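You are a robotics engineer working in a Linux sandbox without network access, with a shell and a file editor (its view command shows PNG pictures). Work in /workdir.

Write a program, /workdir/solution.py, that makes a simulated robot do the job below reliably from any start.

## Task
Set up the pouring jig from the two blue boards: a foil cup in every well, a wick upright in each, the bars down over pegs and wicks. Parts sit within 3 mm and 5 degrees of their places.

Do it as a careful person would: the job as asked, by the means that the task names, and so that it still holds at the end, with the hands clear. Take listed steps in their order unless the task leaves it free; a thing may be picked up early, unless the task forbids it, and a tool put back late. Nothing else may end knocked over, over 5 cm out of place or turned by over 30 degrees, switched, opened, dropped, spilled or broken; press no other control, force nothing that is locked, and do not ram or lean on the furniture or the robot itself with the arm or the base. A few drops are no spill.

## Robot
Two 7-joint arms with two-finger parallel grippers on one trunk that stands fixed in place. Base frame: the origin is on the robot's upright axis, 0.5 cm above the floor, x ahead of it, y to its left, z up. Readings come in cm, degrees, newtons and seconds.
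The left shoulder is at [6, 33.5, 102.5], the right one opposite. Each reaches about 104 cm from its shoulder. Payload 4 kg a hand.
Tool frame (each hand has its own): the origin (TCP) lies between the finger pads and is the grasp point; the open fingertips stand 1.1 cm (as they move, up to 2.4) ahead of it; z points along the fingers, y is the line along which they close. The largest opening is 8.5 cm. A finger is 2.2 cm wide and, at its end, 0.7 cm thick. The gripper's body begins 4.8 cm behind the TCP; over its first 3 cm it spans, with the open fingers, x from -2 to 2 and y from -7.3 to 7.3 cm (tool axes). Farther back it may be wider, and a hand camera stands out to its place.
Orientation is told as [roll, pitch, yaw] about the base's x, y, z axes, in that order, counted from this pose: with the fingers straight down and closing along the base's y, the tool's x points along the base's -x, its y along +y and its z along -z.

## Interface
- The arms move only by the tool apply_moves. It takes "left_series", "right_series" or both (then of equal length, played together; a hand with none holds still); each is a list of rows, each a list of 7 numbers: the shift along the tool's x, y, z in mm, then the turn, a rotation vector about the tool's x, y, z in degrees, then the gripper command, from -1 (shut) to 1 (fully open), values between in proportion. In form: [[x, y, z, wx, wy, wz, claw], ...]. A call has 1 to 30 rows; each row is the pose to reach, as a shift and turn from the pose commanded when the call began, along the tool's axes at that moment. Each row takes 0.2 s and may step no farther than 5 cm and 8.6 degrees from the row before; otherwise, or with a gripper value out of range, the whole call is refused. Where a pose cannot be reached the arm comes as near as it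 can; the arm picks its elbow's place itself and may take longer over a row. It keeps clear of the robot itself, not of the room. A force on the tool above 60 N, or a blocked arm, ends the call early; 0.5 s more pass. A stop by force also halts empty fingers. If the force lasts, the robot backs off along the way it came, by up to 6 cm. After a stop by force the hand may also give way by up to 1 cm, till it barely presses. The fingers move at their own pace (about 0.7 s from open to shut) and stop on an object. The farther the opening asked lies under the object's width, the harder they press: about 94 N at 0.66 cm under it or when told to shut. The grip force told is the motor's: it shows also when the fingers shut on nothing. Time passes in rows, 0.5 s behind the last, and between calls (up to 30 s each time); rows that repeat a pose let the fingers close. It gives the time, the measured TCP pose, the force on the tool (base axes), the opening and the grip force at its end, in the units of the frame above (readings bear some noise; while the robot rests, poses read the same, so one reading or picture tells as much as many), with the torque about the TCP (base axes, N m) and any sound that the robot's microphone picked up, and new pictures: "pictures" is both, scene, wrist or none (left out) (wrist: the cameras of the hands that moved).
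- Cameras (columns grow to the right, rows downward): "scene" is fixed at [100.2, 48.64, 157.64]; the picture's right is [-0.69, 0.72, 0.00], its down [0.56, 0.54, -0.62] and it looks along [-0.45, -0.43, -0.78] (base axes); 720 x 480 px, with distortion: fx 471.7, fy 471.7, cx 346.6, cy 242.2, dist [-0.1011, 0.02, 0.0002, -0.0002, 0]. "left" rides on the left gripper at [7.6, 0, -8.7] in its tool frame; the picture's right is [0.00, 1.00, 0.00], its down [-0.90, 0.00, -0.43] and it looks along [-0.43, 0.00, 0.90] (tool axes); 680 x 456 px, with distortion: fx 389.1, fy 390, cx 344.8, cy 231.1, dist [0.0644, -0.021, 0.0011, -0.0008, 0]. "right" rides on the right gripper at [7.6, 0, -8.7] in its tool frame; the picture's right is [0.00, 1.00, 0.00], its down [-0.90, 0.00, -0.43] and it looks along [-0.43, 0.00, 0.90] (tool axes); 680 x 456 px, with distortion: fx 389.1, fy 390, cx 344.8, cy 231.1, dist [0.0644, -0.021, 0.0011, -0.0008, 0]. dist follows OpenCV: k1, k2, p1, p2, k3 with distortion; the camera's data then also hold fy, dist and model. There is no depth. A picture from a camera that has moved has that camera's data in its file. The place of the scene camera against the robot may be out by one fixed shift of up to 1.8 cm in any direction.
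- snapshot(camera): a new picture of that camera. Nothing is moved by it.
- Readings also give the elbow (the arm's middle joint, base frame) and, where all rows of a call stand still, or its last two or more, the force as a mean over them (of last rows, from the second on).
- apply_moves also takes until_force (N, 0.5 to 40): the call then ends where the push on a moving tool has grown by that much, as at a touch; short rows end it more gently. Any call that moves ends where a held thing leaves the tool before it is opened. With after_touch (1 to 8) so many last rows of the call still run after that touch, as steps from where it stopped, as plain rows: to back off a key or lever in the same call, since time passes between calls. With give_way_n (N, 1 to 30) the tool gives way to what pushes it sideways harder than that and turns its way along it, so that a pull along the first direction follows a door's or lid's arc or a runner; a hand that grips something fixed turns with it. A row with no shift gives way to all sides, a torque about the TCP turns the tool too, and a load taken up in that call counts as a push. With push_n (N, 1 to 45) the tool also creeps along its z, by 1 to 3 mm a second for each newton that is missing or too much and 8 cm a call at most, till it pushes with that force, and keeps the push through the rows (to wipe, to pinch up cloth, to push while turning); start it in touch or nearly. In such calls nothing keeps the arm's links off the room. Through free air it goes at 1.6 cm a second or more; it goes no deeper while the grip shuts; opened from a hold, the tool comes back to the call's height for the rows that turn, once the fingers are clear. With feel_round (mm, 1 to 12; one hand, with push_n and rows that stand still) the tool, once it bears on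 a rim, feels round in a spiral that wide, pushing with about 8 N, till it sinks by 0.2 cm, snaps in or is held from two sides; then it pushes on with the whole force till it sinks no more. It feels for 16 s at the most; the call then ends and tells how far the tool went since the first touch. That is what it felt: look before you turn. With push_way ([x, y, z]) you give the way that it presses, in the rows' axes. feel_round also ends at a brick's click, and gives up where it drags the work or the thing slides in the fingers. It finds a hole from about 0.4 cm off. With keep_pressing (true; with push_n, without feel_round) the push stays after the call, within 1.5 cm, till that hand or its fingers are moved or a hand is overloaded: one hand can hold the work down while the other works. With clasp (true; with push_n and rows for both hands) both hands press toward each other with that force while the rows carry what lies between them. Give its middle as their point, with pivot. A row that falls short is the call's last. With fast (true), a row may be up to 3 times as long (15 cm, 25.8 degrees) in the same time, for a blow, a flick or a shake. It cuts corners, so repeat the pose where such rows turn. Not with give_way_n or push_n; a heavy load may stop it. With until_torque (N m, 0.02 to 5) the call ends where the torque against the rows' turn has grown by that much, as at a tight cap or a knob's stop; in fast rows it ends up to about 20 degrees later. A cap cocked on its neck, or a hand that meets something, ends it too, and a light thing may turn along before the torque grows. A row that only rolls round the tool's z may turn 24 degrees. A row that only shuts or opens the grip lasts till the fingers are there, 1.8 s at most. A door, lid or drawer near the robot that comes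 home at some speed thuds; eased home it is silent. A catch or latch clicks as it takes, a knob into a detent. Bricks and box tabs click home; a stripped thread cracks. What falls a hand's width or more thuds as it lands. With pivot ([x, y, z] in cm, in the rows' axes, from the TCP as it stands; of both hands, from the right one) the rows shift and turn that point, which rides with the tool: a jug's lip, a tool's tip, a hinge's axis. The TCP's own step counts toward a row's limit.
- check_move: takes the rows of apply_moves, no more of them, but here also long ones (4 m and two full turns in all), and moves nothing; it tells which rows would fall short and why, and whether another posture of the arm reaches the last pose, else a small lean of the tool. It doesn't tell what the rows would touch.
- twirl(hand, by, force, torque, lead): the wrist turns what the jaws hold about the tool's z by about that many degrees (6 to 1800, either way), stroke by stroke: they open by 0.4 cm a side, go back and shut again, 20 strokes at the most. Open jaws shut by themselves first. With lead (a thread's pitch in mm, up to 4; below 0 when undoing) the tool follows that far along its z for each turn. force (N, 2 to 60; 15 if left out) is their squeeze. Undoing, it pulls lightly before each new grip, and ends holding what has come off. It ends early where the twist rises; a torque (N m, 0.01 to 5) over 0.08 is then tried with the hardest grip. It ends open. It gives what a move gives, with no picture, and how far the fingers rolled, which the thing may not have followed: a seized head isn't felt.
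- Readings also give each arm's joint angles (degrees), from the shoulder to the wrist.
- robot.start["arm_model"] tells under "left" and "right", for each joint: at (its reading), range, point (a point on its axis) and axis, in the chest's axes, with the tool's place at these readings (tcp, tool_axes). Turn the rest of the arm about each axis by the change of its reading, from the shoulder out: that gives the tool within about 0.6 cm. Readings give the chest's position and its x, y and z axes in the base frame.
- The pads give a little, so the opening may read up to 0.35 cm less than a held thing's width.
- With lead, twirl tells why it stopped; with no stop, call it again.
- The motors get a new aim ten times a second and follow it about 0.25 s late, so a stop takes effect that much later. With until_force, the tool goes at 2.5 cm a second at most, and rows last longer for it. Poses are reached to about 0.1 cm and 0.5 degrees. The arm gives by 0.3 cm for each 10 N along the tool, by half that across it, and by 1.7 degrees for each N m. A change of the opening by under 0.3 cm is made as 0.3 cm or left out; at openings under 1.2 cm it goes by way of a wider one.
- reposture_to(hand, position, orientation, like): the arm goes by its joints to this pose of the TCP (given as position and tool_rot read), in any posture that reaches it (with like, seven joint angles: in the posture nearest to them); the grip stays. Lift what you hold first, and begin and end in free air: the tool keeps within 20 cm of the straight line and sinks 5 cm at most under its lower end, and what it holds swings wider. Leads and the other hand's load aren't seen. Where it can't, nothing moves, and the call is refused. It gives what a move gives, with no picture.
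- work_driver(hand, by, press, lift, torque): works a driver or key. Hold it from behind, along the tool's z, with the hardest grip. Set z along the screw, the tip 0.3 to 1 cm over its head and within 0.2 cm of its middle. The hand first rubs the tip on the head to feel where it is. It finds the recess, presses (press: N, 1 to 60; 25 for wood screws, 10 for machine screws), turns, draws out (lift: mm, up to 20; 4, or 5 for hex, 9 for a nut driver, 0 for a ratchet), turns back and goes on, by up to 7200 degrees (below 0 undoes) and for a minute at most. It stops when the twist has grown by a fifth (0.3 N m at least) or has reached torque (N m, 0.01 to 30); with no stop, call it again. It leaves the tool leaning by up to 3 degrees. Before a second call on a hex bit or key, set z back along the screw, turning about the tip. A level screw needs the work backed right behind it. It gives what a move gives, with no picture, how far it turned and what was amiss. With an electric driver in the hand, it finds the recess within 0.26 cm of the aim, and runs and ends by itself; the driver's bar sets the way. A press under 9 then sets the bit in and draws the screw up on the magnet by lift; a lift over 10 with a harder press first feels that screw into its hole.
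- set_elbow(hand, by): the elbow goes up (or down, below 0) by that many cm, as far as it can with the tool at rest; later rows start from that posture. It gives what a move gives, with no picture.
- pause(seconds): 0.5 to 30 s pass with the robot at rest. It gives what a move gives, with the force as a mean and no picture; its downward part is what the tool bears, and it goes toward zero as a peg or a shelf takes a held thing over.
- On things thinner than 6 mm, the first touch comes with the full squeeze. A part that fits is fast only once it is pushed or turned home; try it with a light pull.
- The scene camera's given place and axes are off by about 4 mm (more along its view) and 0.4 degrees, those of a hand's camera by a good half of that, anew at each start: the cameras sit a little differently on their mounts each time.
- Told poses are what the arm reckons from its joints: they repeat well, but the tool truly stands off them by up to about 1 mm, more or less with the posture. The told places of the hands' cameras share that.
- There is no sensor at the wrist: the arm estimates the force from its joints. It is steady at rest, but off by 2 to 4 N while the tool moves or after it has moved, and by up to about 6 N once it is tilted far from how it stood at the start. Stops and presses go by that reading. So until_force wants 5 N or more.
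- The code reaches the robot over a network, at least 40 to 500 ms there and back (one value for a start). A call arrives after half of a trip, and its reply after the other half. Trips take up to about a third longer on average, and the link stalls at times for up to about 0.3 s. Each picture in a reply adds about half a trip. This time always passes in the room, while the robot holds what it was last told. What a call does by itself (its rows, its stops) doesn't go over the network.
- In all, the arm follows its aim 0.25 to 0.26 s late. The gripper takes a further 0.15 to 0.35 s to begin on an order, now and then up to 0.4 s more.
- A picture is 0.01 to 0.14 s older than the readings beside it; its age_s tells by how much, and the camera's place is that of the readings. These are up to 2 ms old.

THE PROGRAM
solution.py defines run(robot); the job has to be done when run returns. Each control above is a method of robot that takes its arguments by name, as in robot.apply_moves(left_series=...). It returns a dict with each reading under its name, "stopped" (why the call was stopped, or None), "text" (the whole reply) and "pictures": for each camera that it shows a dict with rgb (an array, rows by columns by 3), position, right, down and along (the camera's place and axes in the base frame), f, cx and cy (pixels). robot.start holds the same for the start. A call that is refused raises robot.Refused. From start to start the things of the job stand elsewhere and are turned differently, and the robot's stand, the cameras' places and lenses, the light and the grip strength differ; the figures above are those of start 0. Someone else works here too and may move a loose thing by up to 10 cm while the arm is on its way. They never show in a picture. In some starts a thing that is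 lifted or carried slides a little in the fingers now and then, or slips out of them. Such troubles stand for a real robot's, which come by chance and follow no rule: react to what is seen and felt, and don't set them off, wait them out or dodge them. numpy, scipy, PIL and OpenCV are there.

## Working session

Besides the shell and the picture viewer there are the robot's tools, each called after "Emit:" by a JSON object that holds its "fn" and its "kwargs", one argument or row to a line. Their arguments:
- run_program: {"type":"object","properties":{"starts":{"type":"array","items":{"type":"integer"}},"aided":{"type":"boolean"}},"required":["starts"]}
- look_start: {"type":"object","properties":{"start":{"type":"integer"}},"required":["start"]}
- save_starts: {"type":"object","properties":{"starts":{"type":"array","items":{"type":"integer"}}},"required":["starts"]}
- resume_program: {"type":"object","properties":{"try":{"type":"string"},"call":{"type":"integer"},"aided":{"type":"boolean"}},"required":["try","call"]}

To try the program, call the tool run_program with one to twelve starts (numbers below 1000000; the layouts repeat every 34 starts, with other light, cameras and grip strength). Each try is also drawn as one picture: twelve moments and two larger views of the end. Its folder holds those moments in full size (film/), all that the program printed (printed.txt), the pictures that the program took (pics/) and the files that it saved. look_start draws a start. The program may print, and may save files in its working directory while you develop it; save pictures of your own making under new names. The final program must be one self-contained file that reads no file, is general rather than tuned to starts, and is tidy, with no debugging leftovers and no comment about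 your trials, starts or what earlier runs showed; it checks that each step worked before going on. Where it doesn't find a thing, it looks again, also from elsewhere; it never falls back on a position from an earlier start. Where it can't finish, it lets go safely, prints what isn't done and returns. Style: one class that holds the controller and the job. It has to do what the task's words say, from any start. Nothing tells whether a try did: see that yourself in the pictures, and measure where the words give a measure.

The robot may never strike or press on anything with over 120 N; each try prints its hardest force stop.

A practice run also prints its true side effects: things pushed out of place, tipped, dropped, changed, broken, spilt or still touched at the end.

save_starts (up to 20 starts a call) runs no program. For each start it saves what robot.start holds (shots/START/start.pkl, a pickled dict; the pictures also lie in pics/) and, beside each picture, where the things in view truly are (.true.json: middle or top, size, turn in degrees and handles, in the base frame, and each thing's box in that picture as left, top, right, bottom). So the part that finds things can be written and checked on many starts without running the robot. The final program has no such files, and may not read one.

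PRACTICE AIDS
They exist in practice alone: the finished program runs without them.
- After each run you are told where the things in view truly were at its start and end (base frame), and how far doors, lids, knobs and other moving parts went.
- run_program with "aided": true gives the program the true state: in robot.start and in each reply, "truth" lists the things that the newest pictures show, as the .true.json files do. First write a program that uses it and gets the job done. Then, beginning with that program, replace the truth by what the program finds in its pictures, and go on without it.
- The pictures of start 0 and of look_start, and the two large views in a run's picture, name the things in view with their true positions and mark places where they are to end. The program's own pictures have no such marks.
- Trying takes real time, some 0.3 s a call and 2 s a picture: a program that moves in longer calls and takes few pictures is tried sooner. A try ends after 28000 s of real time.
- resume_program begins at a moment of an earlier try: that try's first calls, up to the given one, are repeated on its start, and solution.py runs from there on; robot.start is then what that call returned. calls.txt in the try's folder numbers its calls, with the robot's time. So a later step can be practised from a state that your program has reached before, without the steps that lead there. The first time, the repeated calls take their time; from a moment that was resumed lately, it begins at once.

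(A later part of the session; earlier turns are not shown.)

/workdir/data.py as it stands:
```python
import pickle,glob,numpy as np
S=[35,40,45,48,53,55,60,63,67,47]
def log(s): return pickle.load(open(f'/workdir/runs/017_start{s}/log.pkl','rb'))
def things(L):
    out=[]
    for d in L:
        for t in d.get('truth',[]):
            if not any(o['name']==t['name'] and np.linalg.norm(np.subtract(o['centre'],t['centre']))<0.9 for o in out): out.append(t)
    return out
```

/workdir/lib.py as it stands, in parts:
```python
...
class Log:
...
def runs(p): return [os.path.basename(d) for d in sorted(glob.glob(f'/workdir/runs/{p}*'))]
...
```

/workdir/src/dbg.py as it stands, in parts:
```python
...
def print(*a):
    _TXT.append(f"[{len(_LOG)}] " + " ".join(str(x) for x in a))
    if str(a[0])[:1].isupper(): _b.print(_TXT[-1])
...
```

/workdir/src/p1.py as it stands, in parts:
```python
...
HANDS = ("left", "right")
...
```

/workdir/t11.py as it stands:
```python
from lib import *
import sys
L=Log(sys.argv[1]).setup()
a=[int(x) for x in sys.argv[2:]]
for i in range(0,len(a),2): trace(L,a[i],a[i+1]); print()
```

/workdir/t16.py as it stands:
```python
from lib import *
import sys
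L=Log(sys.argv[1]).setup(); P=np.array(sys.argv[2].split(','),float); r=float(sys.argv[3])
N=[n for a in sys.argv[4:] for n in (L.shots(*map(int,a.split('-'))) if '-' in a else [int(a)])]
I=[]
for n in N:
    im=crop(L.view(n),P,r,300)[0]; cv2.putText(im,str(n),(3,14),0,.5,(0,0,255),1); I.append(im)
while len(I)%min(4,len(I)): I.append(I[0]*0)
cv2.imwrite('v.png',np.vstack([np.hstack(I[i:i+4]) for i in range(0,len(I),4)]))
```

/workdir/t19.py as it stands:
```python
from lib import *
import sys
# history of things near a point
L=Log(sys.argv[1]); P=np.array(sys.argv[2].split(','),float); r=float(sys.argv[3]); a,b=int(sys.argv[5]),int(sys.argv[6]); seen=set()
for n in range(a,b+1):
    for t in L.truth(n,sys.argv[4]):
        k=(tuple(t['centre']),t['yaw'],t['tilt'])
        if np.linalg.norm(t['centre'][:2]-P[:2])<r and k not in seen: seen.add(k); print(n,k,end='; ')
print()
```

```bash
cd /workdir && cat > t25.py <<'E'
from lib import *
import sys
for r in runs('019')+runs('020'):
    L=Log(r); o=r[9:]
    for h in HANDS:
        N=[n for n,(nm,k,d) in enumerate(L.calls,1) if nm=='apply_moves' and h+'_series' in k]
        if len(N)<20: continue
        J=np.array([L.calls[n-1][2][h+'_joint angles'] for n in N]); E=np.array([L.calls[n-1][2][h+'_elbow'] for n in N])
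        f=[n for n,j in zip(N,J) if j[5]<0]
        o+=f" | {h[0]} j6min {J[:,5].min():.0f} neg {len(f)} first {f[:1]} j5>90 {(abs(J[:,4])>90).sum()} j4max {J[:,3].max():.0f} elb {E[:,2].min():.0f}"
    print(o)
E
python3 t25.py; python3 t11.py 020_start70 86 106 | cut -c1-110
```

```text
101 | l j6min 9 neg 0 first [] j5>90 0 j4max 115 elb 113 | r j6min 17 neg 0 first [] j5>90 0 j4max 130 elb 101
69 | l j6min 9 neg 0 first [] j5>90 0 j4max 122 elb 112 | r j6min 8 neg 0 first [] j5>90 0 j4max 122 elb 110
72 | l j6min 15 neg 0 first [] j5>90 0 j4max 119 elb 115 | r j6min 25 neg 0 first [] j5>90 0 j4max 118 elb 103
78 | l j6min 17 neg 0 first [] j5>90 0 j4max 110 elb 110 | r j6min -24 neg 5 first [614] j5>90 0 j4max 114 elb 107
82 | l j6min 12 neg 0 first [] j5>90 0 j4max 130 elb 116 | r j6min -17 neg 6 first [631] j5>90 4 j4max 145 elb 103
87 | l j6min 21 neg 0 first [] j5>90 0 j4max 104 elb 111 | r j6min 3 neg 0 first [] j5>90 0 j4max 118 elb 113
89 | l j6min 9 neg 0 first [] j5>90 0 j4max 118 elb 116 | r j6min 17 neg 0 first [] j5>90 0 j4max 107 elb 108
94 | l j6min 4 neg 0 first [] j5>90 0 j4max 119 elb 115 | r j6min -3 neg 1 first [559] j5>90 0 j4max 124 elb 96
135 | l j6min 7 neg 0 first [] j5>90 0 j4max 124 elb 113 | r j6min 14 neg 0 first [] j5>90 13 j4max 129 elb 99
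68 | l j6min 6 neg 0 first [] j5>90 0 j4max 125 elb 112 | r j6min 26 neg 0 first [] j5>90 0 j4max 108 elb 112
70 | l j6min -117 neg 269 first [90] j5>90 174 j4max 145 elb 90 | r j6min 18 neg 0 first [] j5>90 0 j4max 108 elb 116
71
73
75 | l j6min 9 neg 0 first [] j5>90 0 j4max 119 elb 116 | r j6min 18 neg 0 first [] j5>90 5 j4max 114 elb 107
76 | l j6min -88 neg 39 first [205] j5>90 39 j4max 136 elb 116 | r j6min -104 neg 359 first [285] j5>90 252 j4max 136 elb 103
77 | l j6min -92 neg 123 first [119] j5>90 113 j4max 145 elb 116 | r j6min -104 neg 361 first [324] j5>90 324 j4max 138 elb 101
81 | l j6min 7 neg 0 first [] j5>90 1 j4max 126 elb 114 | r j6min 13 neg 0 first [] j5>90 10 j4max 116 elb 110
86 l 1 4.3 [60.69 -4.65 80.45] [ -0.  20. 143.] F [ 1. -1.  2.] w 4.36 0.2 
87 l 5 4.3 [60.71 -4.58 84.77] [ -0.  20. 143.] F [ 1. -1. -0.] w 4.36 0.0 
88 l 1 8.5 [60.71 -4.57 84.73] [ -0.  20. 143.] F [ 1. -1. -0.] w 8.47 0.1 
89 pic
     sits cup 7 1 [ 0.   -0.09  0.06] 3.0 0.96
90 l 13 8.5 [50.01 13.36 86.88] [  7.  54. 158.] F [ 1. -0.  1.] w 8.47 0.0 
91 l 2 8.5 [50.02 13.36 86.86] [  7.  54. 157.] F [ 1. -0.  1.] w 8.47 0.0 
92 l 8 8.5 [50.02 13.36 86.86] [  7.  54. 158.] F [ 1. -0.  1.] w 8.47 0.1 
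93 l 2 8.5 [50.01 13.36 86.85] [  7.  54. 158.] F [ 1. -0.  1.] w 8.47 0.1 
94 pic
95 l 10 8.5 [50.02 13.36 86.85] [  7.  54. 157.] F [ 1. -0.  1.] w 8.47 0.2 
96 l 2 8.5 [50.02 13.36 86.85] [  7.  54. 158.] F [ 1. -0.  1.] w 8.47 0.1 
97 l 10 8.5 [50.02 13.36 86.86] [  7.  54. 157.] F [ 1. -0.  1.] w 8.47 0.0 
98 l 2 8.5 [50.02 13.36 86.85] [  7.  54. 157.] F [ 1. -0.  1.] w 8.47 0.1 
99 pic
100 l 9 8.5 [46.39 29.78 87.55] [ -0.  15. 175.] F [ 2. -1.  0.] w 8.47 0.0 
101 pic
102 l 12 8.5 [48.07 30.39 85.4 ] [ -0.  21. 116.] F [ 1. -0.  1.] w 8.47 0.1 
103 l 2 8.5 [48.05 30.34 85.42] [ -1.  21. 116.] F [ 1. -0.  1.] w 8.47 0.0 
104 l 4 8.5 [47.99 30.43 85.41] [ -1.  21. 116.] F [ 2. -1.  0.] w 8.47 0.1 
105 l 2 8.5 [47.99 30.43 85.41] [ -1.  21. 116.] F [ 2. -1.  0.] w 8.47 0.1 
     Looking again: the left hand did not get where it was sent.
106 l 2 8.5 [47.99 30.43 85.41] [ -1.  21. 116.] F [ 2. -1.  0.] w 8.47 0.1 
```

```bash
cd /workdir && python3 t11.py 020_start70 207 226 | cut -c1-130; python3 t19.py 020_start70 58.9,32.8 3 'foil cup' 1 400; grep survey runs/020_start70/notes.txt | cut -c1-200; grep -i -B1 -A1 "broke" -r runs/020_start70/*.txt | head -5
```

```text
207 l 7 8.5 [54.09 30.02 86.49] [-20.  28. 171.] F [0. 1. 1.] w 8.47 0.0 
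208 pic
209 l 4 8.5 [56.24 32.91 87.47] [ -0.  18. 179.] F [ 1. -0.  0.] w 8.47 0.1 
210 pic
211 l 8 8.5 [58.4  32.3  84.88] [   1.   19. -130.] F [-0.  1.  1.] w 8.47 0.0 
212 pic
     approach cup [58.91 32.83 77.33] 0.99 [-0.02 -0.01 -0.08] 1.0 19
213 l 1 4.6 [58.39 32.32 84.88] [   1.   19. -130.] F [-0.  1.  1.] w 4.6 0.1 
214 l 15 4.6 [58.41 32.34 79.66] [   1.   19. -130.] F [-1.  1.  2.] w 4.6 0.1 
215 l 1 3.84 [58.42 32.35 79.68] [   1.   19. -130.] F [-1.  1.  2.] w 3.87 0.0 
216 l 1 4.19 [58.42 32.35 79.68] [   1.   19. -130.] F [-1.  1.  2.] w 4.2 0.0 
217 l 1 3.79 [58.42 32.35 79.68] [   1.   19. -130.] F [-1.  1.  2.] w 3.81 0.1 
218 l 1 4.14 [58.42 32.35 79.68] [   1.   19. -130.] F [-1.  1.  2.] w 4.2 0.1 
219 l 1 3.74 [58.42 32.35 79.68] [   1.   19. -130.] F [-1.  1.  2.] w 3.81 0.3 
220 l 1 4.09 [58.42 32.35 79.68] [   1.   19. -130.] F [-1.  1.  2.] w 4.11 0.1 
221 l 1 3.69 [58.42 32.34 79.62] [   1.   19. -130.] F [-1.  0.  2.] w 3.67 0.0 stopped in row 1 (left hand): the held thing left 
222 l 1 4.04 [58.42 32.34 79.63] [   1.   19. -130.] F [-1.  0.  2.] w 4.07 0.0 
223 l 1 3.64 [58.42 32.34 79.63] [   1.   19. -130.] F [-1.  0.  2.] w 3.67 0.0 
     Looking again: the fingers found no cup.
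224 l 1 4.04 [58.42 32.34 79.63] [   1.   19. -130.] F [-0.  0.  2.] w 4.07 0.0 
225 l 6 4.04 [58.42 32.34 84.82] [   1.   19. -130.] F [ 0. -0. -0.] w 4.07 0.1 
226 l 2 4.04 [58.42 32.32 84.81] [   1.   19. -130.] F [ 0. -0. -0.] w 4.07 0.1 

1 ((58.9, 32.8, 77.3), -2.0, 0); 215 ((58.9, 32.9, 77.3), -2.0, 0); 221 ((58.9, 32.9, 77.3), -1.0, 0); 
[64] survey cup [([55.3, 22.8, 77.3], 1, 1.0), ([48.7, 29.6, 77.3], 1, 1.0), ([58.9, 32.8, 77.4], 0, 1.0), ([44.4, 37.4, 77.0], 15, 1.0), ([61.3, 40.9, 77.0], 16, 0.98), ([65.7, 33.2, 77.2], 20, 0.97)
[129] survey cup [([61.3, 40.9, 77.0], 16, 1.0), ([44.4, 37.4, 76.9], 15, 1.0), ([65.8, 33.2, 77.1], 19, 1.0), ([48.7, 29.6, 77.3], 1, 1.0), ([58.9, 32.8, 77.3], 1, 1.0), ([54.8, 40.0, 77.2], 26, 0.97
[248] survey cup [([48.7, 29.6, 77.3], 1, 1.0), ([54.8, 40.0, 77.2], 25, 0.99), ([45.5, 18.9, 77.0], 21, 0.95)]
[266] survey cup [([48.7, 29.6, 77.3], 1, 1.0), ([54.8, 40.0, 77.2], 25, 0.98), ([45.5, 18.9, 77.1], 21, 0.96)]
[380] survey cup []
[398] survey cup []
[433] survey cup []
[451] survey cup []
[486] survey cup []
[504] survey cup []
[537] survey cup []
[555] survey cup []
[588] survey cup []
[606] survey cup []
[640] survey cup []
[658] survey cup []
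[693] survey cup []
[711] survey cup []
```

```bash
cd /workdir && ls src src_v1 runs | tr '\n' ' '; cat t17.py; for f in src/[a-oq-z]*.py; do echo "== $f"; head -c 700 $f | grep -v '^$' | head -12; done 2>/dev/null | cut -c1-170 | head -80
```

```text
runs: 002_start1 004_start0 005_start0 006_start0 007_start0 008_start0 009_start0 010_start0 011_start17 011_start24 011_start3 011_start4 012_start3 012_start38 012_start4 013_start38 013_start4 014_start4 015_start4 016_start0 017_start35 017_start40 017_start45 017_start47 017_start48 017_start53 017_start55 017_start60 017_start63 017_start67 018_start40 018_start45 019_start101 019_start69 019_start72 019_start78 019_start82 019_start87 019_start89 019_start94 020_start135 020_start68 020_start70 020_start71 020_start73 020_start75 020_start76 020_start77 020_start81  src: c0.py dbg.py p1.py p2.py p3.py p4.py p5.py p6.py  src_v1: c0.py dbg.py p1.py p2.py p3.py p4.py p5.py p6.py from lib import *
import sys
for d in runs(sys.argv[1]):
    L=Log(d); o=[]
    for n,k,p in helds(L):
        if k is CUP:
            h=hand_at(L,n); m=n-1
            while len(L.calls[m-1][1].get(h+'_series',[]))!=1: m-=1
            o.append('%.2f:%.1f>%.1f'%((L.calls[m-1][1][h+'_series'][0][6]+1)*4.25,L.state(m)[h+'_grip_force'],L.state(n)[h+'_grip_force']))
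    print(d[9:],*o)
== src/c0.py
import numpy as np, cv2, pickle
from scipy.spatial.transform import Rotation as Rot
SHOULDER={'left':np.array([6,33.5,102.5]),'right':np.array([6,-33.5,102.5])}
DOWN=np.diag([1.,-1.,-1.]); UP=np.array([0,0,1.])
def turn(axis,deg): return Rot.from_rotvec(np.asarray(axis,float)*np.radians(deg)).as_matrix()
def frame(az,out,side=0,spin=0,pre=0): return turn(UP,az)@turn([0,-1,0],out)@turn([1,0,0],side)@turn(UP,spin)@turn([0,-1,0],pre)@DOWN
def azi(h,P): d=np.array(P)-SHOULDER[h]; return np.degrees(np.arctan2(d[1],d[0]))
def reach(h,p,R): return np.linalg.norm(np.array(p)-R[:,2]*31-SHOULDER[h])
def view_pose(h,P,dist,out=0,side=0,spin=0):
    for o in np.arange(out,50,2.5):
        R=frame(azi(h,
== src/dbg.py
import pickle as _pk, builtins as _b, traceback as _tb
_LOG = []; _TXT = []
def print(*a):
    _TXT.append(f"[{len(_LOG)}] " + " ".join(str(x) for x in a))
    if str(a[0])[:1].isupper(): _b.print(_TXT[-1])
class _Proxy:
    def __init__(s, r): s.r = r; s.start = r.start; s.Refused = r.Refused
    def __getattr__(s, n):
        def f(**k):
            o = getattr(s.r, n)(**k)
            d = dict(o); d['pictures'] = {c: {**p, 'rgb': None} for c, p in (o.get('pictures') or {}).items()}
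            _LOG.append((n, k, d))
```

```bash
cd /workdir && cat > t26.py <<'E'
from lib import *
import sys
rows=[];noise=[]
for d in [r for p in sys.argv[1:] for r in runs(p)]:
    L=Log(d); seq=[]
    for n,(nm,k,s) in enumerate(L.calls,1):
        if nm!='apply_moves': continue
        h='left' if 'left_series' in k else 'right'; r=k[h+'_series']; o=round((r[-1][6]+1)*4.25,2)
        if o>4.5: noise.append(s[h+'_grip_force'])
        if len(r)==1 and 3.5<o<3.9: seq.append((o,s[h+'_gripper_width'],s[h+'_grip_force']))
        elif len(r)>1 and seq:
            rows.append((d[9:],n,seq,s[h+'_grip_force'],s['stopped'])); seq=[]
import collections
print('noise',sorted(collections.Counter(noise).items()))
last=None
for d,n,seq,f,st in rows:
    if d!=last: print('\n'+d,end=': '); last=d
    print(' '.join('%d/%d:%.1f'%(round(o*100)-300,round(w*100)-300,g) for o,w,g in seq[-2:]),'>%.1f'%f,'S' if st else '',end='| ')
E
python3 t26.py 019 020; for r in 004 005 006 007 008 009 010 012 013 014 015; do for d in runs/$r*; do echo "$d: $(head -c 150 $d/printed.txt | tr '\n' ' ')"; done; done
```

```text
noise [(0.0, 1914), (0.1, 1999), (0.2, 242), (0.3, 7), (0.4, 3)]

101: 84/84:0.7 >1.4 | 84/87:0.3 79/81:0.5 >0.9 | 84/84:0.6 >1.1 | 79/84:0.1 74/72:0.5 >1.2 | 74/81:0.2 69/72:0.9 >0.9 | 84/84:0.9 >1.4 | 84/81:0.5 >0.2 | 84/87:0.0 79/81:0.5 >1.0 | 
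69: 84/84:0.5 >1.2 | 84/89:0.1 79/84:1.4 >1.9 | 74/75:0.3 69/75:0.4 >0.7 | 84/89:0.0 79/80:0.6 >0.7 | 79/80:0.2 74/73:0.5 >0.9 | 84/84:0.4 >0.9 | 84/84:0.5 >1.2 | 84/89:0.0 79/80:1.0 >1.1 | 
72: 84/84:0.1 79/88:0.6 >0.7 | 79/84:0.0 74/75:0.7 >0.9 | 79/84:0.1 74/75:0.8 >0.3 | 84/84:0.7 >0.3 | 84/84:1.1 >0.9 | 84/84:0.4 >0.4 | 84/88:0.5 >0.8 | 84/84:0.5 >0.5 | 
78: 79/85:0.0 74/74:0.4 >0.8 | 84/89:0.2 79/85:2.2 >2.8 | 74/82:0.1 69/71:1.6 >1.1 | 84/89:0.3 79/85:2.1 >2.4 | 84/85:0.4 >0.4 | 84/89:0.1 79/82:0.6 >0.7 | 84/85:0.6 >0.8 | 74/74:0.0 69/71:2.4 >2.4 | 
82: 84/84:0.0 79/80:0.9 >1.2 | 84/84:0.7 >0.9 | 84/88:0.7 >0.3 | 74/76:0.1 69/72:0.7 >1.3 | 84/88:1.0 >0.1 | 84/92:0.1 79/80:0.5 >0.9 | 79/84:0.1 74/76:0.7 >1.1 | 84/84:0.8 >0.7 | 79/84:0.1 74/80:0.5 >0.7 | 79/80:0.0 74/76:1.2 >0.3 | 74/76:0.2 69/68:1.3 >0.8 | 
87: 84/83:1.3 >1.5 | 79/83:0.1 74/75:0.5 >0.7 | 84/83:0.7 >1.4 | 84/89:0.1 79/81:0.9 >1.1 | 84/83:1.1 >0.6 | 84/83:0.6 >0.6 | 79/83:0.1 74/75:0.9 >0.9 | 79/83:0.0 74/75:0.6 >0.3 | 84/83:1.3 >1.8 | 84/83:0.9 >0.5 | 
89: 79/84:0.0 74/75:1.1 >0.7 | 69/73:0.0 64/63:0.2 >0.0 | 84/89:1.6 >1.9 | 79/84:0.1 74/75:1.3 >1.2 | 84/89:0.2 79/84:2.2 >1.9 | 84/89:1.0 >1.3 | 79/84:0.1 74/75:2.0 >2.2 | 74/80:0.1 69/73:2.0 >2.0 | 74/75:0.3 69/75:0.4 >0.2 | 
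94: 69/71:0.1 64/64:0.0 >0.1 | 79/85:0.1 74/74:0.6 >0.2 | 79/82:0.1 74/74:1.5 >0.6 | 84/89:0.0 79/85:2.2 >2.0 | 79/85:0.0 74/74:2.0 >1.5 | 84/89:0.6 >0.2 | 84/85:0.9 >1.2 | 79/85:0.0 74/74:1.5 >1.7 | 84/85:0.4 >0.4 | 84/85:0.6 >0.9 | 
135: 79/84:0.2 74/79:1.2 >1.6 | 79/84:0.0 74/77:1.1 >0.7 | 74/79:0.0 69/72:0.8 >1.0 | 79/84:0.1 74/79:1.7 >1.6 | 84/88:1.4 >0.6 | 79/79:0.2 74/77:1.3 >1.4 | 79/84:0.0 74/79:1.5 >1.2 | 84/88:0.1 79/84:1.1 >1.5 | 
68: 84/89:0.2 79/83:0.8 >1.2 | 79/83:0.1 74/77:0.4 >0.6 | 79/83:0.1 74/77:0.9 >0.2 | 84/89:1.0 >1.1 | 84/89:0.3 79/83:1.3 >0.9 | 84/89:0.1 79/83:1.5 >1.0 | 79/83:0.1 74/80:0.5 >0.3 | 79/83:0.1 74/80:1.4 >1.2 | 69/77:0.3 64/71:1.5 >1.1 | 79/83:0.0 74/80:1.2 >1.2 | 84/89:0.7 >0.0 | 79/83:0.1 74/77:0.9 >0.5 | 
70: 79/85:0.1 74/76:0.7 >0.1 | 84/87:0.0 79/81:0.7 >0.9 | 84/85:1.2 >0.7 | 79/85:0.0 74/76:1.1 >0.5 | 69/67:0.0 64/67:0.0 >0.1 | 84/87:0.0 79/81:0.5 >0.8 | 84/87:0.0 79/81:0.7 >0.6 | 84/85:0.5 >0.5 | 
75: 79/84:0.0 74/81:1.7 >1.2 | 84/84:0.2 79/88:0.8 >0.4 | 79/84:0.2 74/81:2.1 >1.7 | 84/81:0.4 >0.5 | 84/88:1.0 >1.8 | 84/88:0.9 >1.0 | 84/88:0.0 79/88:1.9 >2.4 | 79/84:0.1 74/75:1.2 >0.9 | 
76: 84/88:1.3 >1.4 | 84/84:0.5 >0.8 | 79/84:0.1 74/76:0.8 >0.9 | 79/84:0.0 74/76:1.1 >0.9 | 79/84:0.1 74/80:1.7 >2.0 | 84/88:1.0 >0.9 | 84/88:0.0 79/84:1.3 >1.3 | 84/88:0.1 79/80:0.9 >0.8 | 
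77: 84/82:0.0 79/82:0.4 >0.3 | 84/82:0.4 >0.1 | 84/82:1.4 >0.8 | 84/86:0.2 79/78:0.9 >1.1 | 79/82:0.1 74/74:1.2 >1.0 | 79/82:0.2 74/74:0.4 >1.2 | 79/82:0.0 74/74:1.1 >1.4 | 74/78:0.0 69/71:1.8 >1.3 | 
81: 79/83:0.0 74/76:1.1 >0.4 | 74/80:0.0 69/73:0.5 >1.0 | 84/89:0.1 79/83:0.8 >0.8 | 84/83:1.2 >1.1 | 84/83:0.4 >0.2 | 84/83:0.7 >0.3 | 69/70:0.0 64/70:0.1 >0.0 | 84/83:0.6 >0.4 | 79/83:0.1 74/76:1.0 >0.7 | runs/004_start0: [{'name': 'pouring jig', 'centre': [70.5, 4.2, 78.2], 'size': [25.0, 14.2, 5.5], 'yaw': -91.0, 'tilt': 0, 'foot_top_z': [75.5, 81.0]}, {'name': 'pleat
runs/005_start0: flip left t 6.9 pos [45.03, 40.01, 105.03] err [0.03 0.01 0.03] [-0.18  0.13  0.  ] F [-0.3, 1.0, 0.7] w 8.52 gf 0.0 J [-23.4, 13.6, -16.6, 90.8, 3.9,
runs/006_start0: flip left t 6.9 pos [45.03, 40.01, 105.03] err [0.03 0.01 0.03] [-0.18  0.13  0.  ] F [-0.3, 1.0, 0.7] w 8.52 gf 0.0 J [-23.4, 13.6, -16.6, 90.8, 3.9,
runs/007_start0: flip left t 6.9 pos [45.03, 40.01, 105.03] err [0.03 0.01 0.03] [-0.18  0.13  0.  ] F [-0.3, 1.0, 0.7] w 8.52 gf 0.0 J [-23.4, 13.6, -16.6, 90.8, 3.9,
runs/008_start0: flip left t 6.9 pos [45.03, 40.01, 105.03] err [0.03 0.01 0.03] [-0.18  0.13  0.  ] F [-0.3, 1.0, 0.7] w 8.52 gf 0.0 J [-23.4, 13.6, -16.6, 90.8, 3.9,
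runs/009_start0: flip left t 6.9 pos [45.03, 40.01, 105.03] err [0.03 0.01 0.03] [-0.18  0.13  0.  ] F [-0.3, 1.0, 0.7] w 8.52 gf 0.0 J [-23.4, 13.6, -16.6, 90.8, 3.9,
runs/010_start0: flip left t 6.9 pos [45.03, 40.01, 105.03] err [0.03 0.01 0.03] [-0.18  0.13  0.  ] F [-0.3, 1.0, 0.7] w 8.52 gf 0.0 J [-23.4, 13.6, -16.6, 90.8, 3.9,
runs/012_start3: flip left t 6.7 pos [44.97, 40.04, 105.01] err [-0.03  0.04  0.01] [0.3  0.05 0.  ] F [-1.1, 0.0, 0.1] w 8.53 gf 0.1 J [1.2, 12.4, 14.4, 91.9, -2.9, 7
runs/012_start38: flip left t 7.2 pos [45.01, 39.99, 105.02] err [ 0.01 -0.01  0.02] [-0.21 -0.06 -0.1 ] F [0.3, -1.0, -2.0] w 8.51 gf 0.0 J [-23.7, 13.5, -16.7, 90.9, 
runs/012_start4: flip left t 7.3 pos [45.04, 39.92, 104.9] err [ 0.04 -0.08 -0.1 ] [0.13 0.18 0.1 ] F [0.2, 1.8, 0.4] w 8.5 gf 0.1 J [-23.0, 13.6, -16.5, 91.0, 4.1, 76
runs/013_start38: flip left t 7.2 pos [45.01, 39.99, 105.02] err [ 0.01 -0.01  0.02] [-0.21 -0.06 -0.1 ] F [0.3, -1.0, -2.0] w 8.51 gf 0.0 J [-23.7, 13.5, -16.7, 90.9, 
runs/013_start4: flip left t 7.3 pos [45.04, 39.92, 104.9] err [ 0.04 -0.08 -0.1 ] [0.13 0.18 0.1 ] F [0.2, 1.8, 0.4] w 8.5 gf 0.1 J [-23.0, 13.6, -16.5, 91.0, 4.1, 76
runs/014_start4: flip left t 6.7 pos [44.96, 39.99, 104.97] err [-0.04 -0.01 -0.03] [-0.3   0.05  0.3 ] F [-0.2, 3.4, -0.4] w 8.5 gf 0.0 J [-23.6, 13.5, -16.6, 91.0, 3
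runs/015_start4: flip left t 7.3 pos [45.04, 39.92, 104.9] err [ 0.04 -0.08 -0.1 ] [0.13 0.18 0.1 ] F [0.2, 1.8, 0.4] w 8.5 gf 0.1 J [-23.0, 13.6, -16.5, 91.0, 4.1, 76
```

```bash
cd /workdir && cat > t27.py <<'E'
from lib import *
import sys,collections
for d in ['019_start78','019_start89','020_start70','020_start68']:
    L=Log(d); C=collections.defaultdict(list); prev=8.5
    for n,(nm,k,s) in enumerate(L.calls,1):
        if nm!='apply_moves' or 'left_series' not in k: continue
        r=k['left_series']; o=round((r[-1][6]+1)*4.25,2)
        if o!=prev and o<8: C[o].append('%d%s'%(round(100*(s['left_gripper_width']-o)), '*' if s['left_grip_force']>.35 else ''))
        prev=o
    print(d)
    for o in sorted(C): print('  ',o,*C[o])
E
python3 t27.py; grep -il "broke\|crush" runs/*/* 2>/dev/null | head
```

```text
019_start78
   3.69 2* 2*
   3.74 0* 8 0
   3.79 6 6* 3 6* 3* 6
   3.84 1 5 5 5 1* 5 1* 1
   4.09 -2 9
   4.14 -4 7 -4
   4.19 6 -1 2 -1 2 6
   4.3 6 2 2 2 6 2 6 2
   4.6 4 4 1 4 4 1 1 4
019_start89
   3.64 -1
   3.69 4 4* 6*
   3.74 1* -1 1* 1* 6 1
   3.79 5 5 5 5* 5 1 5
   3.84 0 0 5* 0 5 5* 0 5 0
   4.04 1 1
   4.09 3 -2 7
   4.14 -2 -2 -2 -2 7 -2
   4.19 4 4 4 2 4 2 4
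   4.3 7 7 7 2 7 -2 2 7
   4.6 5 5 0 5 0 5 5 0 5
020_start70
   3.64 3
   3.69 -2
   3.74 2* 2* 7
   3.79 6 2* 6 2 2* 2*
   3.84 1 3 1* 1 3 3 3 1*
   4.04 3 3
   4.09 2
   4.14 -3 -3 6
   4.19 6 1 6 1 1 1
   4.3 6 -1 1 6 1 -1 6
   4.6 4 0 0 4 0 0 0 4
020_start68
   3.64 7*
   3.69 8
   3.74 3* 3* 6* 6* 3
   3.79 4* 4 4 4* 4* 4 4 10
   3.84 5 -1 -1 5* 5 5 -1 -1 -1
   4.04 -1
   4.09 -6
   4.14 -2 -2 -2 1 1
   4.19 -4 4 4 -4 -4 4 4 4
   4.3 2 5 5 5 2 2 -1 2 2
   4.6 4 4 4 4 4 -5 4 4 4
```

```bash
cd /workdir && for r in 005 006 007 008 009 010; do echo "== $r"; cut -d' ' -f1 runs/${r}_start0/printed.txt | uniq -c | awk '{printf "%s:%s ", $2, $1}' | cut -c1-400; echo; grep -o " w [0-9.]* gf [0-9.]*" runs/${r}_start0/printed.txt | awk '$4>0.35{printf "%s/%s ", $2,$4}' | cut -c1-500; echo; done; ls runs/005_start0
```

```text
== 005
flip:2 reach:1 jig:1 reach:1 jig:1 reach:1 jig:1 reach:1 jig:1 reach:1 jig:1 reach:1 jig:1 reach:1 bars:1 reach:1 bars:1 reach:1 bars:1 reach:1 bars:1 reach:1 wick:1 reach:1 wick:1 reach:1 wick:1 reach:1 wick:1 :6 reach:1 cups:1 reach:1 cups:1 reach:1 cups:1 reach:1 cups:1 reach:1 cups:1 

1.04/1.0 0.0/66.1 

== 006
flip:1 ----:1 above:2 corr:1 down:1 corr:1 grip:1 lift:1 down:1 touch:1 :1 open:1 ----:1 above:2 corr:1 down:1 corr:1 grip:1 lift:1 down:1 touch:1 :1 open:1 ----:1 above:2 corr:1 down:1 corr:1 grip:1 lift:1 down:1 touch:1 :1 open:1 ----:1 above:2 corr:1 down:1 corr:1 STOP:1 grip:1 lift:1 down:1 touch:1 ::1 right_grip_force::1 right_joint:1 right_elbow::1 left:1 chest:2 open:1 ----:1 above:2 corr:1

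3.84/0.6 3.84/1.0 3.84/0.7 3.8/3.2 3.8/3.2 3.8/3.5 3.76/1.0 3.68/6.3 3.68/6.0 3.68/5.9 3.68/5.7 4.84/0.4 3.64/12.4 3.64/12.4 3.64/12.8 3.64/13.2 3.4/24.5 3.4/24.8 3.4/24.0 3.4/24.6 

== 007
flip:1 ----:1 STOP:1 0:1 1:1 2:1 3:1 4:1 5:1 6:1 7:1 8:1 9:1 10:1 11:1 ----:1 0:1 1:1 2:1 3:1 4:1 5:1 6:1 7:1 8:1 9:1 10:1 11:1 ----:1 0:1 STOP:1 1:1 2:1 3:1 4:1 5:1 6:1 7:1 8:1 9:1 10:1 11:1 ----:1 0:1 1:1 2:1 3:1 4:1 5:1 6:1 7:1 8:1 9:1 10:1 11:1 ----:1 0:1 1:1 2:1 3:1 4:1 5:1 6:1 7:1 8:1 9:1 10:1 11:1 ----:1 0:1 1:1 2:1 3:1 4:1 5:1 6:1 7:1 8:1 9:1 10:1 11:1 ----:1 0:1 1:1 2:1 3:1 4:1 5:1 6:1 7:


== 008
flip:1 ----:1 free:1 grip:1 free:1 grip:1 free:1 grip:1 lift:1 [([62.7,:1 ----:1 free:1 grip:1 free:1 grip:1 free:1 grip:1 lift:1 [([62.4,:1 ----:1 free:1 grip:1 free:1 grip:1 free:1 grip:1 lift:1 [([68.9,:1 ----:1 free:1 grip:1 free:1 grip:1 free:1 grip:1 lift:1 [([68.8,:1 ----:1 free:1 grip:1 free:1 grip:1 free:1 grip:1 lift:1 [([70.4,:1 ----:1 free:1 grip:1 free:1 grip:1 free:1 grip:1 lift:1 [(


== 009
flip:2 STOP:1 touch:1 :3 STOP:1 touch:1 :3 STOP:1 touch:1 :3 STOP:1 touch:1 :3 STOP:1 touch:1 :3 bar:11 lift:1 :3 

1.8/94.0 

== 010
flip:1 ----:1 in:1 grip:1 lift:1 carried:1 down:1 after:1 ----:1 in:1 grip:1 lift:1 carried:1 down:1 after:1 ----:1 in:1 grip:1 lift:1 carried:1 down:1 after:1 ----:1 in:1 grip:1 lift:1 carried:1 down:1 after:1 ----:1 in:1 grip:1 lift:1 carried:1 down:1 after:1 ----:1 in:1 grip:1 lift:1 carried:1 down:1 after:1 ----:1 in:1 grip:1 lift:1 carried:1 down:1 after:1 1.0:8 0.6:8 


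calls.txt
film.png
log.pkl
printed.txt
solution.py
```

```bash
cd /workdir && for r in 006 007 008 010; do echo "== $r"; sed -n '/^def run/,$p' runs/${r}_start0/solution.py | cut -c1-210 | head -22; done; grep -E "^(----|grip|lift|carried|after)" runs/010_start0/printed.txt | sed -E 's/t [0-9.]+ pos.*F \[[^]]*\]//; s/J \[.*//' | cut -c1-90 | head -24
```

```text
== 006
def run(robot):
    b=B(robot); h='left'
    b.move('left',[45,40,105]); flip(b,'left')
    T=[t for t in robot.start['truth'] if 'cup' in t['name'] and t['tilt']==0]
    for t,w in zip(T,(3.9,3.8,3.75,3.7,3.6,3.45,3.2)):
        c=np.array(t['centre']); R=lean(azi(h,c),20)
        tip=c+[0,0,0.25]+R[:,2]*0.2
        p=tip-R[:,2]*tipz(3.9)
        print('---- cup',c,w)
        mv(b,h,p+[0,0,5],R,w=4.8); b.show(h,'above')
        mv(b,h,p+[0,0,2],R); b.show(h,'above')
        mv(b,h,p+[0,0,2],R); b.show(h,'corr')
        mv(b,h,p,R); b.show(h,'down')
        mv(b,h,p,R); b.show(h,'corr')
        b.move(h,w=w,hold=2); b.show(h,'grip')
        b.move(h,p+[0,0,3]); b.show(h,'lift'); b.snap(h,'held')
        b.move(h,p+[0,0,0.2]); b.show(h,'down')
        r=b.move(h,p-[0,0,0.6],step=0.1,until_force=5); b.show(h,'touch'); print(r['text'][-300:] if w==3.7 else '')
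        b.move(h,w=4.8,hold=2); b.show(h,'open')
        mv(b,h,p+[0,0,5],R); b.snap(h,'after')
    b.save()
== 007
def run(robot):
    b=B(robot); h='left'
    b.move('left',[45,40,105]); flip(b,'left')
    T=[t for t in robot.start['truth'] if 'cup' in t['name'] and t['tilt']==0]
    for t,(w0,w) in zip(T,((4.8,3.7),(4.2,3.7),(4.8,3.6),(4.2,3.6),(4.8,3.75),(4.2,3.75),(4.8,3.5))):
        c=np.array(t['centre']); R=lean(azi(h,c),20)
        tip=c+[0,0,0.25]+R[:,2]*0.2
        p=tip-R[:,2]*tipz(3.9)
        print('---- cup',c,w0,w)
        mv(b,h,p+[0,0,5],R,w=4.8); mv(b,h,p,R)
        for k in range(12):
            b.move(h,w=w0); t0=b.last['clock']; wo=b.last[h+'_gripper_width']
            r=b.move(h,w=w); t1=r['clock']; r2=robot.pause(seconds=0.5)
            print(k,wo,round(t1-t0,1),r[h+'_gripper_width'],r[h+'_grip_force'],r2[h+'_gripper_width'],r2[h+'_grip_force'],r.get('sound'))
        b.move(h,w=4.8)
        mv(b,h,p+[0,0,5],R); b.snap(h,'after')
    b.save()
== 008
def run(robot):
    b=B(robot); h='left'
    b.move('left',[45,40,105]); flip(b,'left')
    T=[t for t in robot.start['truth'] if 'cup' in t['name'] and t['tilt']==0]
    def rd(t):
        r=b.last; print(t,r['clock'],r[h+'_gripper_width'],r[h+'_grip_force'],r[h+'_wrist_force'])
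    for t,(mode,tl,w) in zip(T,(('in',0,1.7),('in',0,1.85),('in',20,1.7),('wall',20,0.0),('wall',20,0.3),('wall',25,0.15),('in',25,1.5))):
        c=np.array(t['centre']); R=lean(azi(h,c),tl)
        print('---- cup',c,mode,tl,w)
        if mode=='wall':
            tip=c+[0,0,0.1]+R[:,1]*1.75; w0=1.5
        else:
            tip=c+[0,0,0.0]+np.array([R[0,2],R[1,2],0])*0.35; w0=0.6
        p=tip-R[:,2]*2.42
        mv(b,h,p+[0,0,5],R,w=w0); mv(b,h,p,R)
        for k in range(3):
            b.move(h,w=w0); rd('free')
            b.move(h,w=w); rd('grip')
        mv(b,h,p+[0,0,3],R); rd('lift'); b.snap(h,'held'); print([(t['centre'],t['tilt']) for t in b.last['truth'] if np.linalg.norm(np.array(t['centre'])-c)<4.5])
        mv(b,h,p,R); b.move(h,w=w0)
        mv(b,h,p+[0,0,5],R)
    mv(b,h,[45,40,100])
== 010
def run(robot):
    b=B(robot); h='left'
    b.move('left',[45,40,105]); flip(b,'left')
    T=[t for t in robot.start['truth'] if 'cup' in t['name'] and t['tilt']==0]
    def rd(t):
        r=b.last; print(t,r['clock'],r[h+'_gripper_width'],r[h+'_grip_force'],r[h+'_wrist_force'])
    def tr(c,t):
        b.snap(h,'held'); print(t,[(np.round(np.array(t['centre'])-c,1),t['tilt']) for t in b.last['truth'] if np.linalg.norm((np.array(t['centre'])-c)[:2])<3])
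    for t,(tl,w,depth) in zip(T,((10,1.75,0.9),(15,1.75,0.9),(20,1.7,0.8),(25,1.6,0.8),(15,2.0,0.9),(20,2.0,1.0),(25,1.9,1.0))):
        c=np.array(t['centre']); R=lean(azi(h,c),tl); s=np.radians(tl)
        print('---- cup',c,tl,w,depth)
        u=np.array([R[0,2],R[1,2],0]); u/=np.linalg.norm(u)
        # front: tip corner; back: edge at rim
        front=1.1*np.cos(s); back=-(1.1/np.cos(s)+depth*np.tan(s))
        tip=c+[0,0,0.8-depth]-u*(front+back)/2
        p=tip-R[:,2]*2.42
        b.move(h,p+[0,0,5],R,w=0.0); b.move(h,p,R,step=2); rd('in')
        b.move(h,w=w); rd('grip')
        b.move(h,p+[0,0,3],R); tr(c,'lift')
        b.move(h,p+[0,-12,3],R); b.move(h,p+[0,0,3],R); tr(c,'carried')
        b.move(h,p+[0,0,0.1],R); rd('down'); b.move(h,w=0.0)
        b.move(h,p+[0,0,5],R); tr(c,'after')
---- cup [62.7 37.6 77.1] 10 1.75 0.9
grip 11.6 1.8 0.1 [1.2, 0.3, 3.6]
lift [(array([-0.3,  0. ,  0. ]), 0)]
carried [(array([-0.3,  0. ,  0. ]), 0)]
after []
---- cup [62.4 24.  77.1] 15 1.75 0.9
grip 23.4 1.8 0.4 [0.3, 1.3, 0.0]
lift []
carried []
after []
---- cup [69.3 37.5 77.1] 20 1.7 0.8
grip 35.1 1.68 0.0 [0.6, 1.3, -0.1]
lift []
carried []
after []
---- cup [69.1 30.7 77.1] 25 1.6 0.8
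grip 46.6 1.6 0.0 [0.9, 1.3, 0.0]
lift []
carried []
after []
---- cup [71.1 20.7 77.1] 15 2.0 0.9
grip 61.8 2.0 0.1 [0.4, 0.3, 1.1]
lift []
carried []
```

```bash
cd /workdir && python3 t16.py 020_start70 58.9,32.8,77.3 5 212 238-248; awk '/----/{printf "\n%s %s: ",$(NF-1),$NF} /^[0-9]/{printf "%s/%s ",$4,$5}' runs/007_start0/printed.txt; echo; grep -E "^(----|grip|lift|\[)" runs/008_start0/printed.txt | cut -c1-50 | tr '\n' ';' | sed 's/----/\n/g; s/\[-\?[0-9.]*, [^]]*\];/;/g' | cut -c1-220
```

```text
4.8 3.7: 3.76/0.2 3.76/0.0 3.68/0.0 3.76/0.1 3.76/0.1 3.76/0.1 3.64/0.0 3.68/0.3 3.64/0.1 3.76/0.5 3.76/0.1 3.76/0.1 
4.2 3.7: 3.64/33.4 3.72/0.2 3.72/0.0 3.72/0.0 3.72/0.1 3.72/0.0 3.72/0.0 3.72/0.0 3.76/0.0 3.76/0.1 3.76/0.1 3.76/0.0 
4.8 3.6: 3.72/14.3 3.96/0.6 3.64/0.1 3.64/0.1 3.64/0.1 3.64/0.1 3.64/0.0 3.64/0.0 3.64/0.0 3.64/0.0 3.68/0.2 3.56/0.0 
4.2 3.6: 3.76/11.4 3.76/10.1 3.76/9.7 3.76/9.4 3.76/9.4 3.76/9.0 3.76/8.9 3.76/9.8 3.76/9.1 3.76/9.0 3.76/9.1 3.76/8.6 
4.8 3.75: 3.8/0.0 3.8/0.1 3.8/0.0 3.8/0.0 3.8/0.1 3.72/1.0 3.76/1.3 3.76/0.1 3.76/0.0 3.76/0.1 3.76/0.6 3.76/0.0 
4.2 3.75: 3.76/0.4 3.76/0.1 3.76/0.0 3.76/0.4 3.76/0.0 3.76/0.1 3.76/0.6 3.76/0.0 3.76/0.7 3.76/0.1 3.76/0.1 3.76/0.1 
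4.8 3.5: 3.64/11.0 3.64/9.8 3.64/9.6 3.64/9.0 3.64/9.3 3.64/9.6 3.64/9.3 3.64/9.3 3.64/9.5 3.64/9.5 3.64/9.7 3.64/9.1 

 cup [62.7 37.6 77.1] in 0 1.7;grip 12.0 1.76 0.0 ;grip 14.8 1.72 0.1 ;grip 17.1 1.72 0.2 ;lift 17.9 1.72 0.0 ;[([62.7, 37.5, 79.9], 0)];
 cup [62.4 24.  77.1] in 0 1.85;grip 25.4 1.84 0.1 ;grip 27.8 1.88 0.0 ;grip 31.1 1.76 0.1 ;lift 31.9 1.76 0.1 ;[([62.4, 24.0, 79.8], 0)];
 cup [69.3 37.5 77.1] in 20 1.7;grip 40.1 1.72 0.0 ;grip 42.5 1.68 0.1 ;grip 45.0 1.64 0.1 ;lift 45.9 1.64 0.0 ;[([68.9, 37.5, 77.1], 0)];
 cup [69.1 30.7 77.1] wall 20 0.0;grip 53.4 0.4 90.0 ;grip 56.0 0.36 88.9 ;grip 58.9 0.32 87.8 ;lift 59.7 0.32 88.4 ;[([68.8, 30.5, 80.1], 3)];
 cup [71.1 20.7 77.1] wall 20 0.3;grip 67.2 0.4 0.4 ;grip 69.5 0.2 0.1 ;grip 71.9 0.2 0.0 ;lift 72.7 0.2 0.0 ;[([70.4, 20.3, 76.8], 20)];
 cup [78.1 36.8 77.1] wall 25 0.15;grip 80.7 0.4 89.2 ;grip 83.3 0.36 88.7 ;grip 85.8 0.4 88.7 ;lift 86.6 0.36 88.4 ;[([77.8, 36.7, 80.3], 5)];
 cup [78.3 24.4 77.1] in 25 1.5;grip 94.2 1.48 0.6 ;grip 96.5 1.48 0.1 ;grip 98.9 1.52 0.1 ;lift 99.7 1.52 0.1 ;[([77.8, 24.5, 79.0], 1)];lift 160.6 0.0 74.0 ;
```

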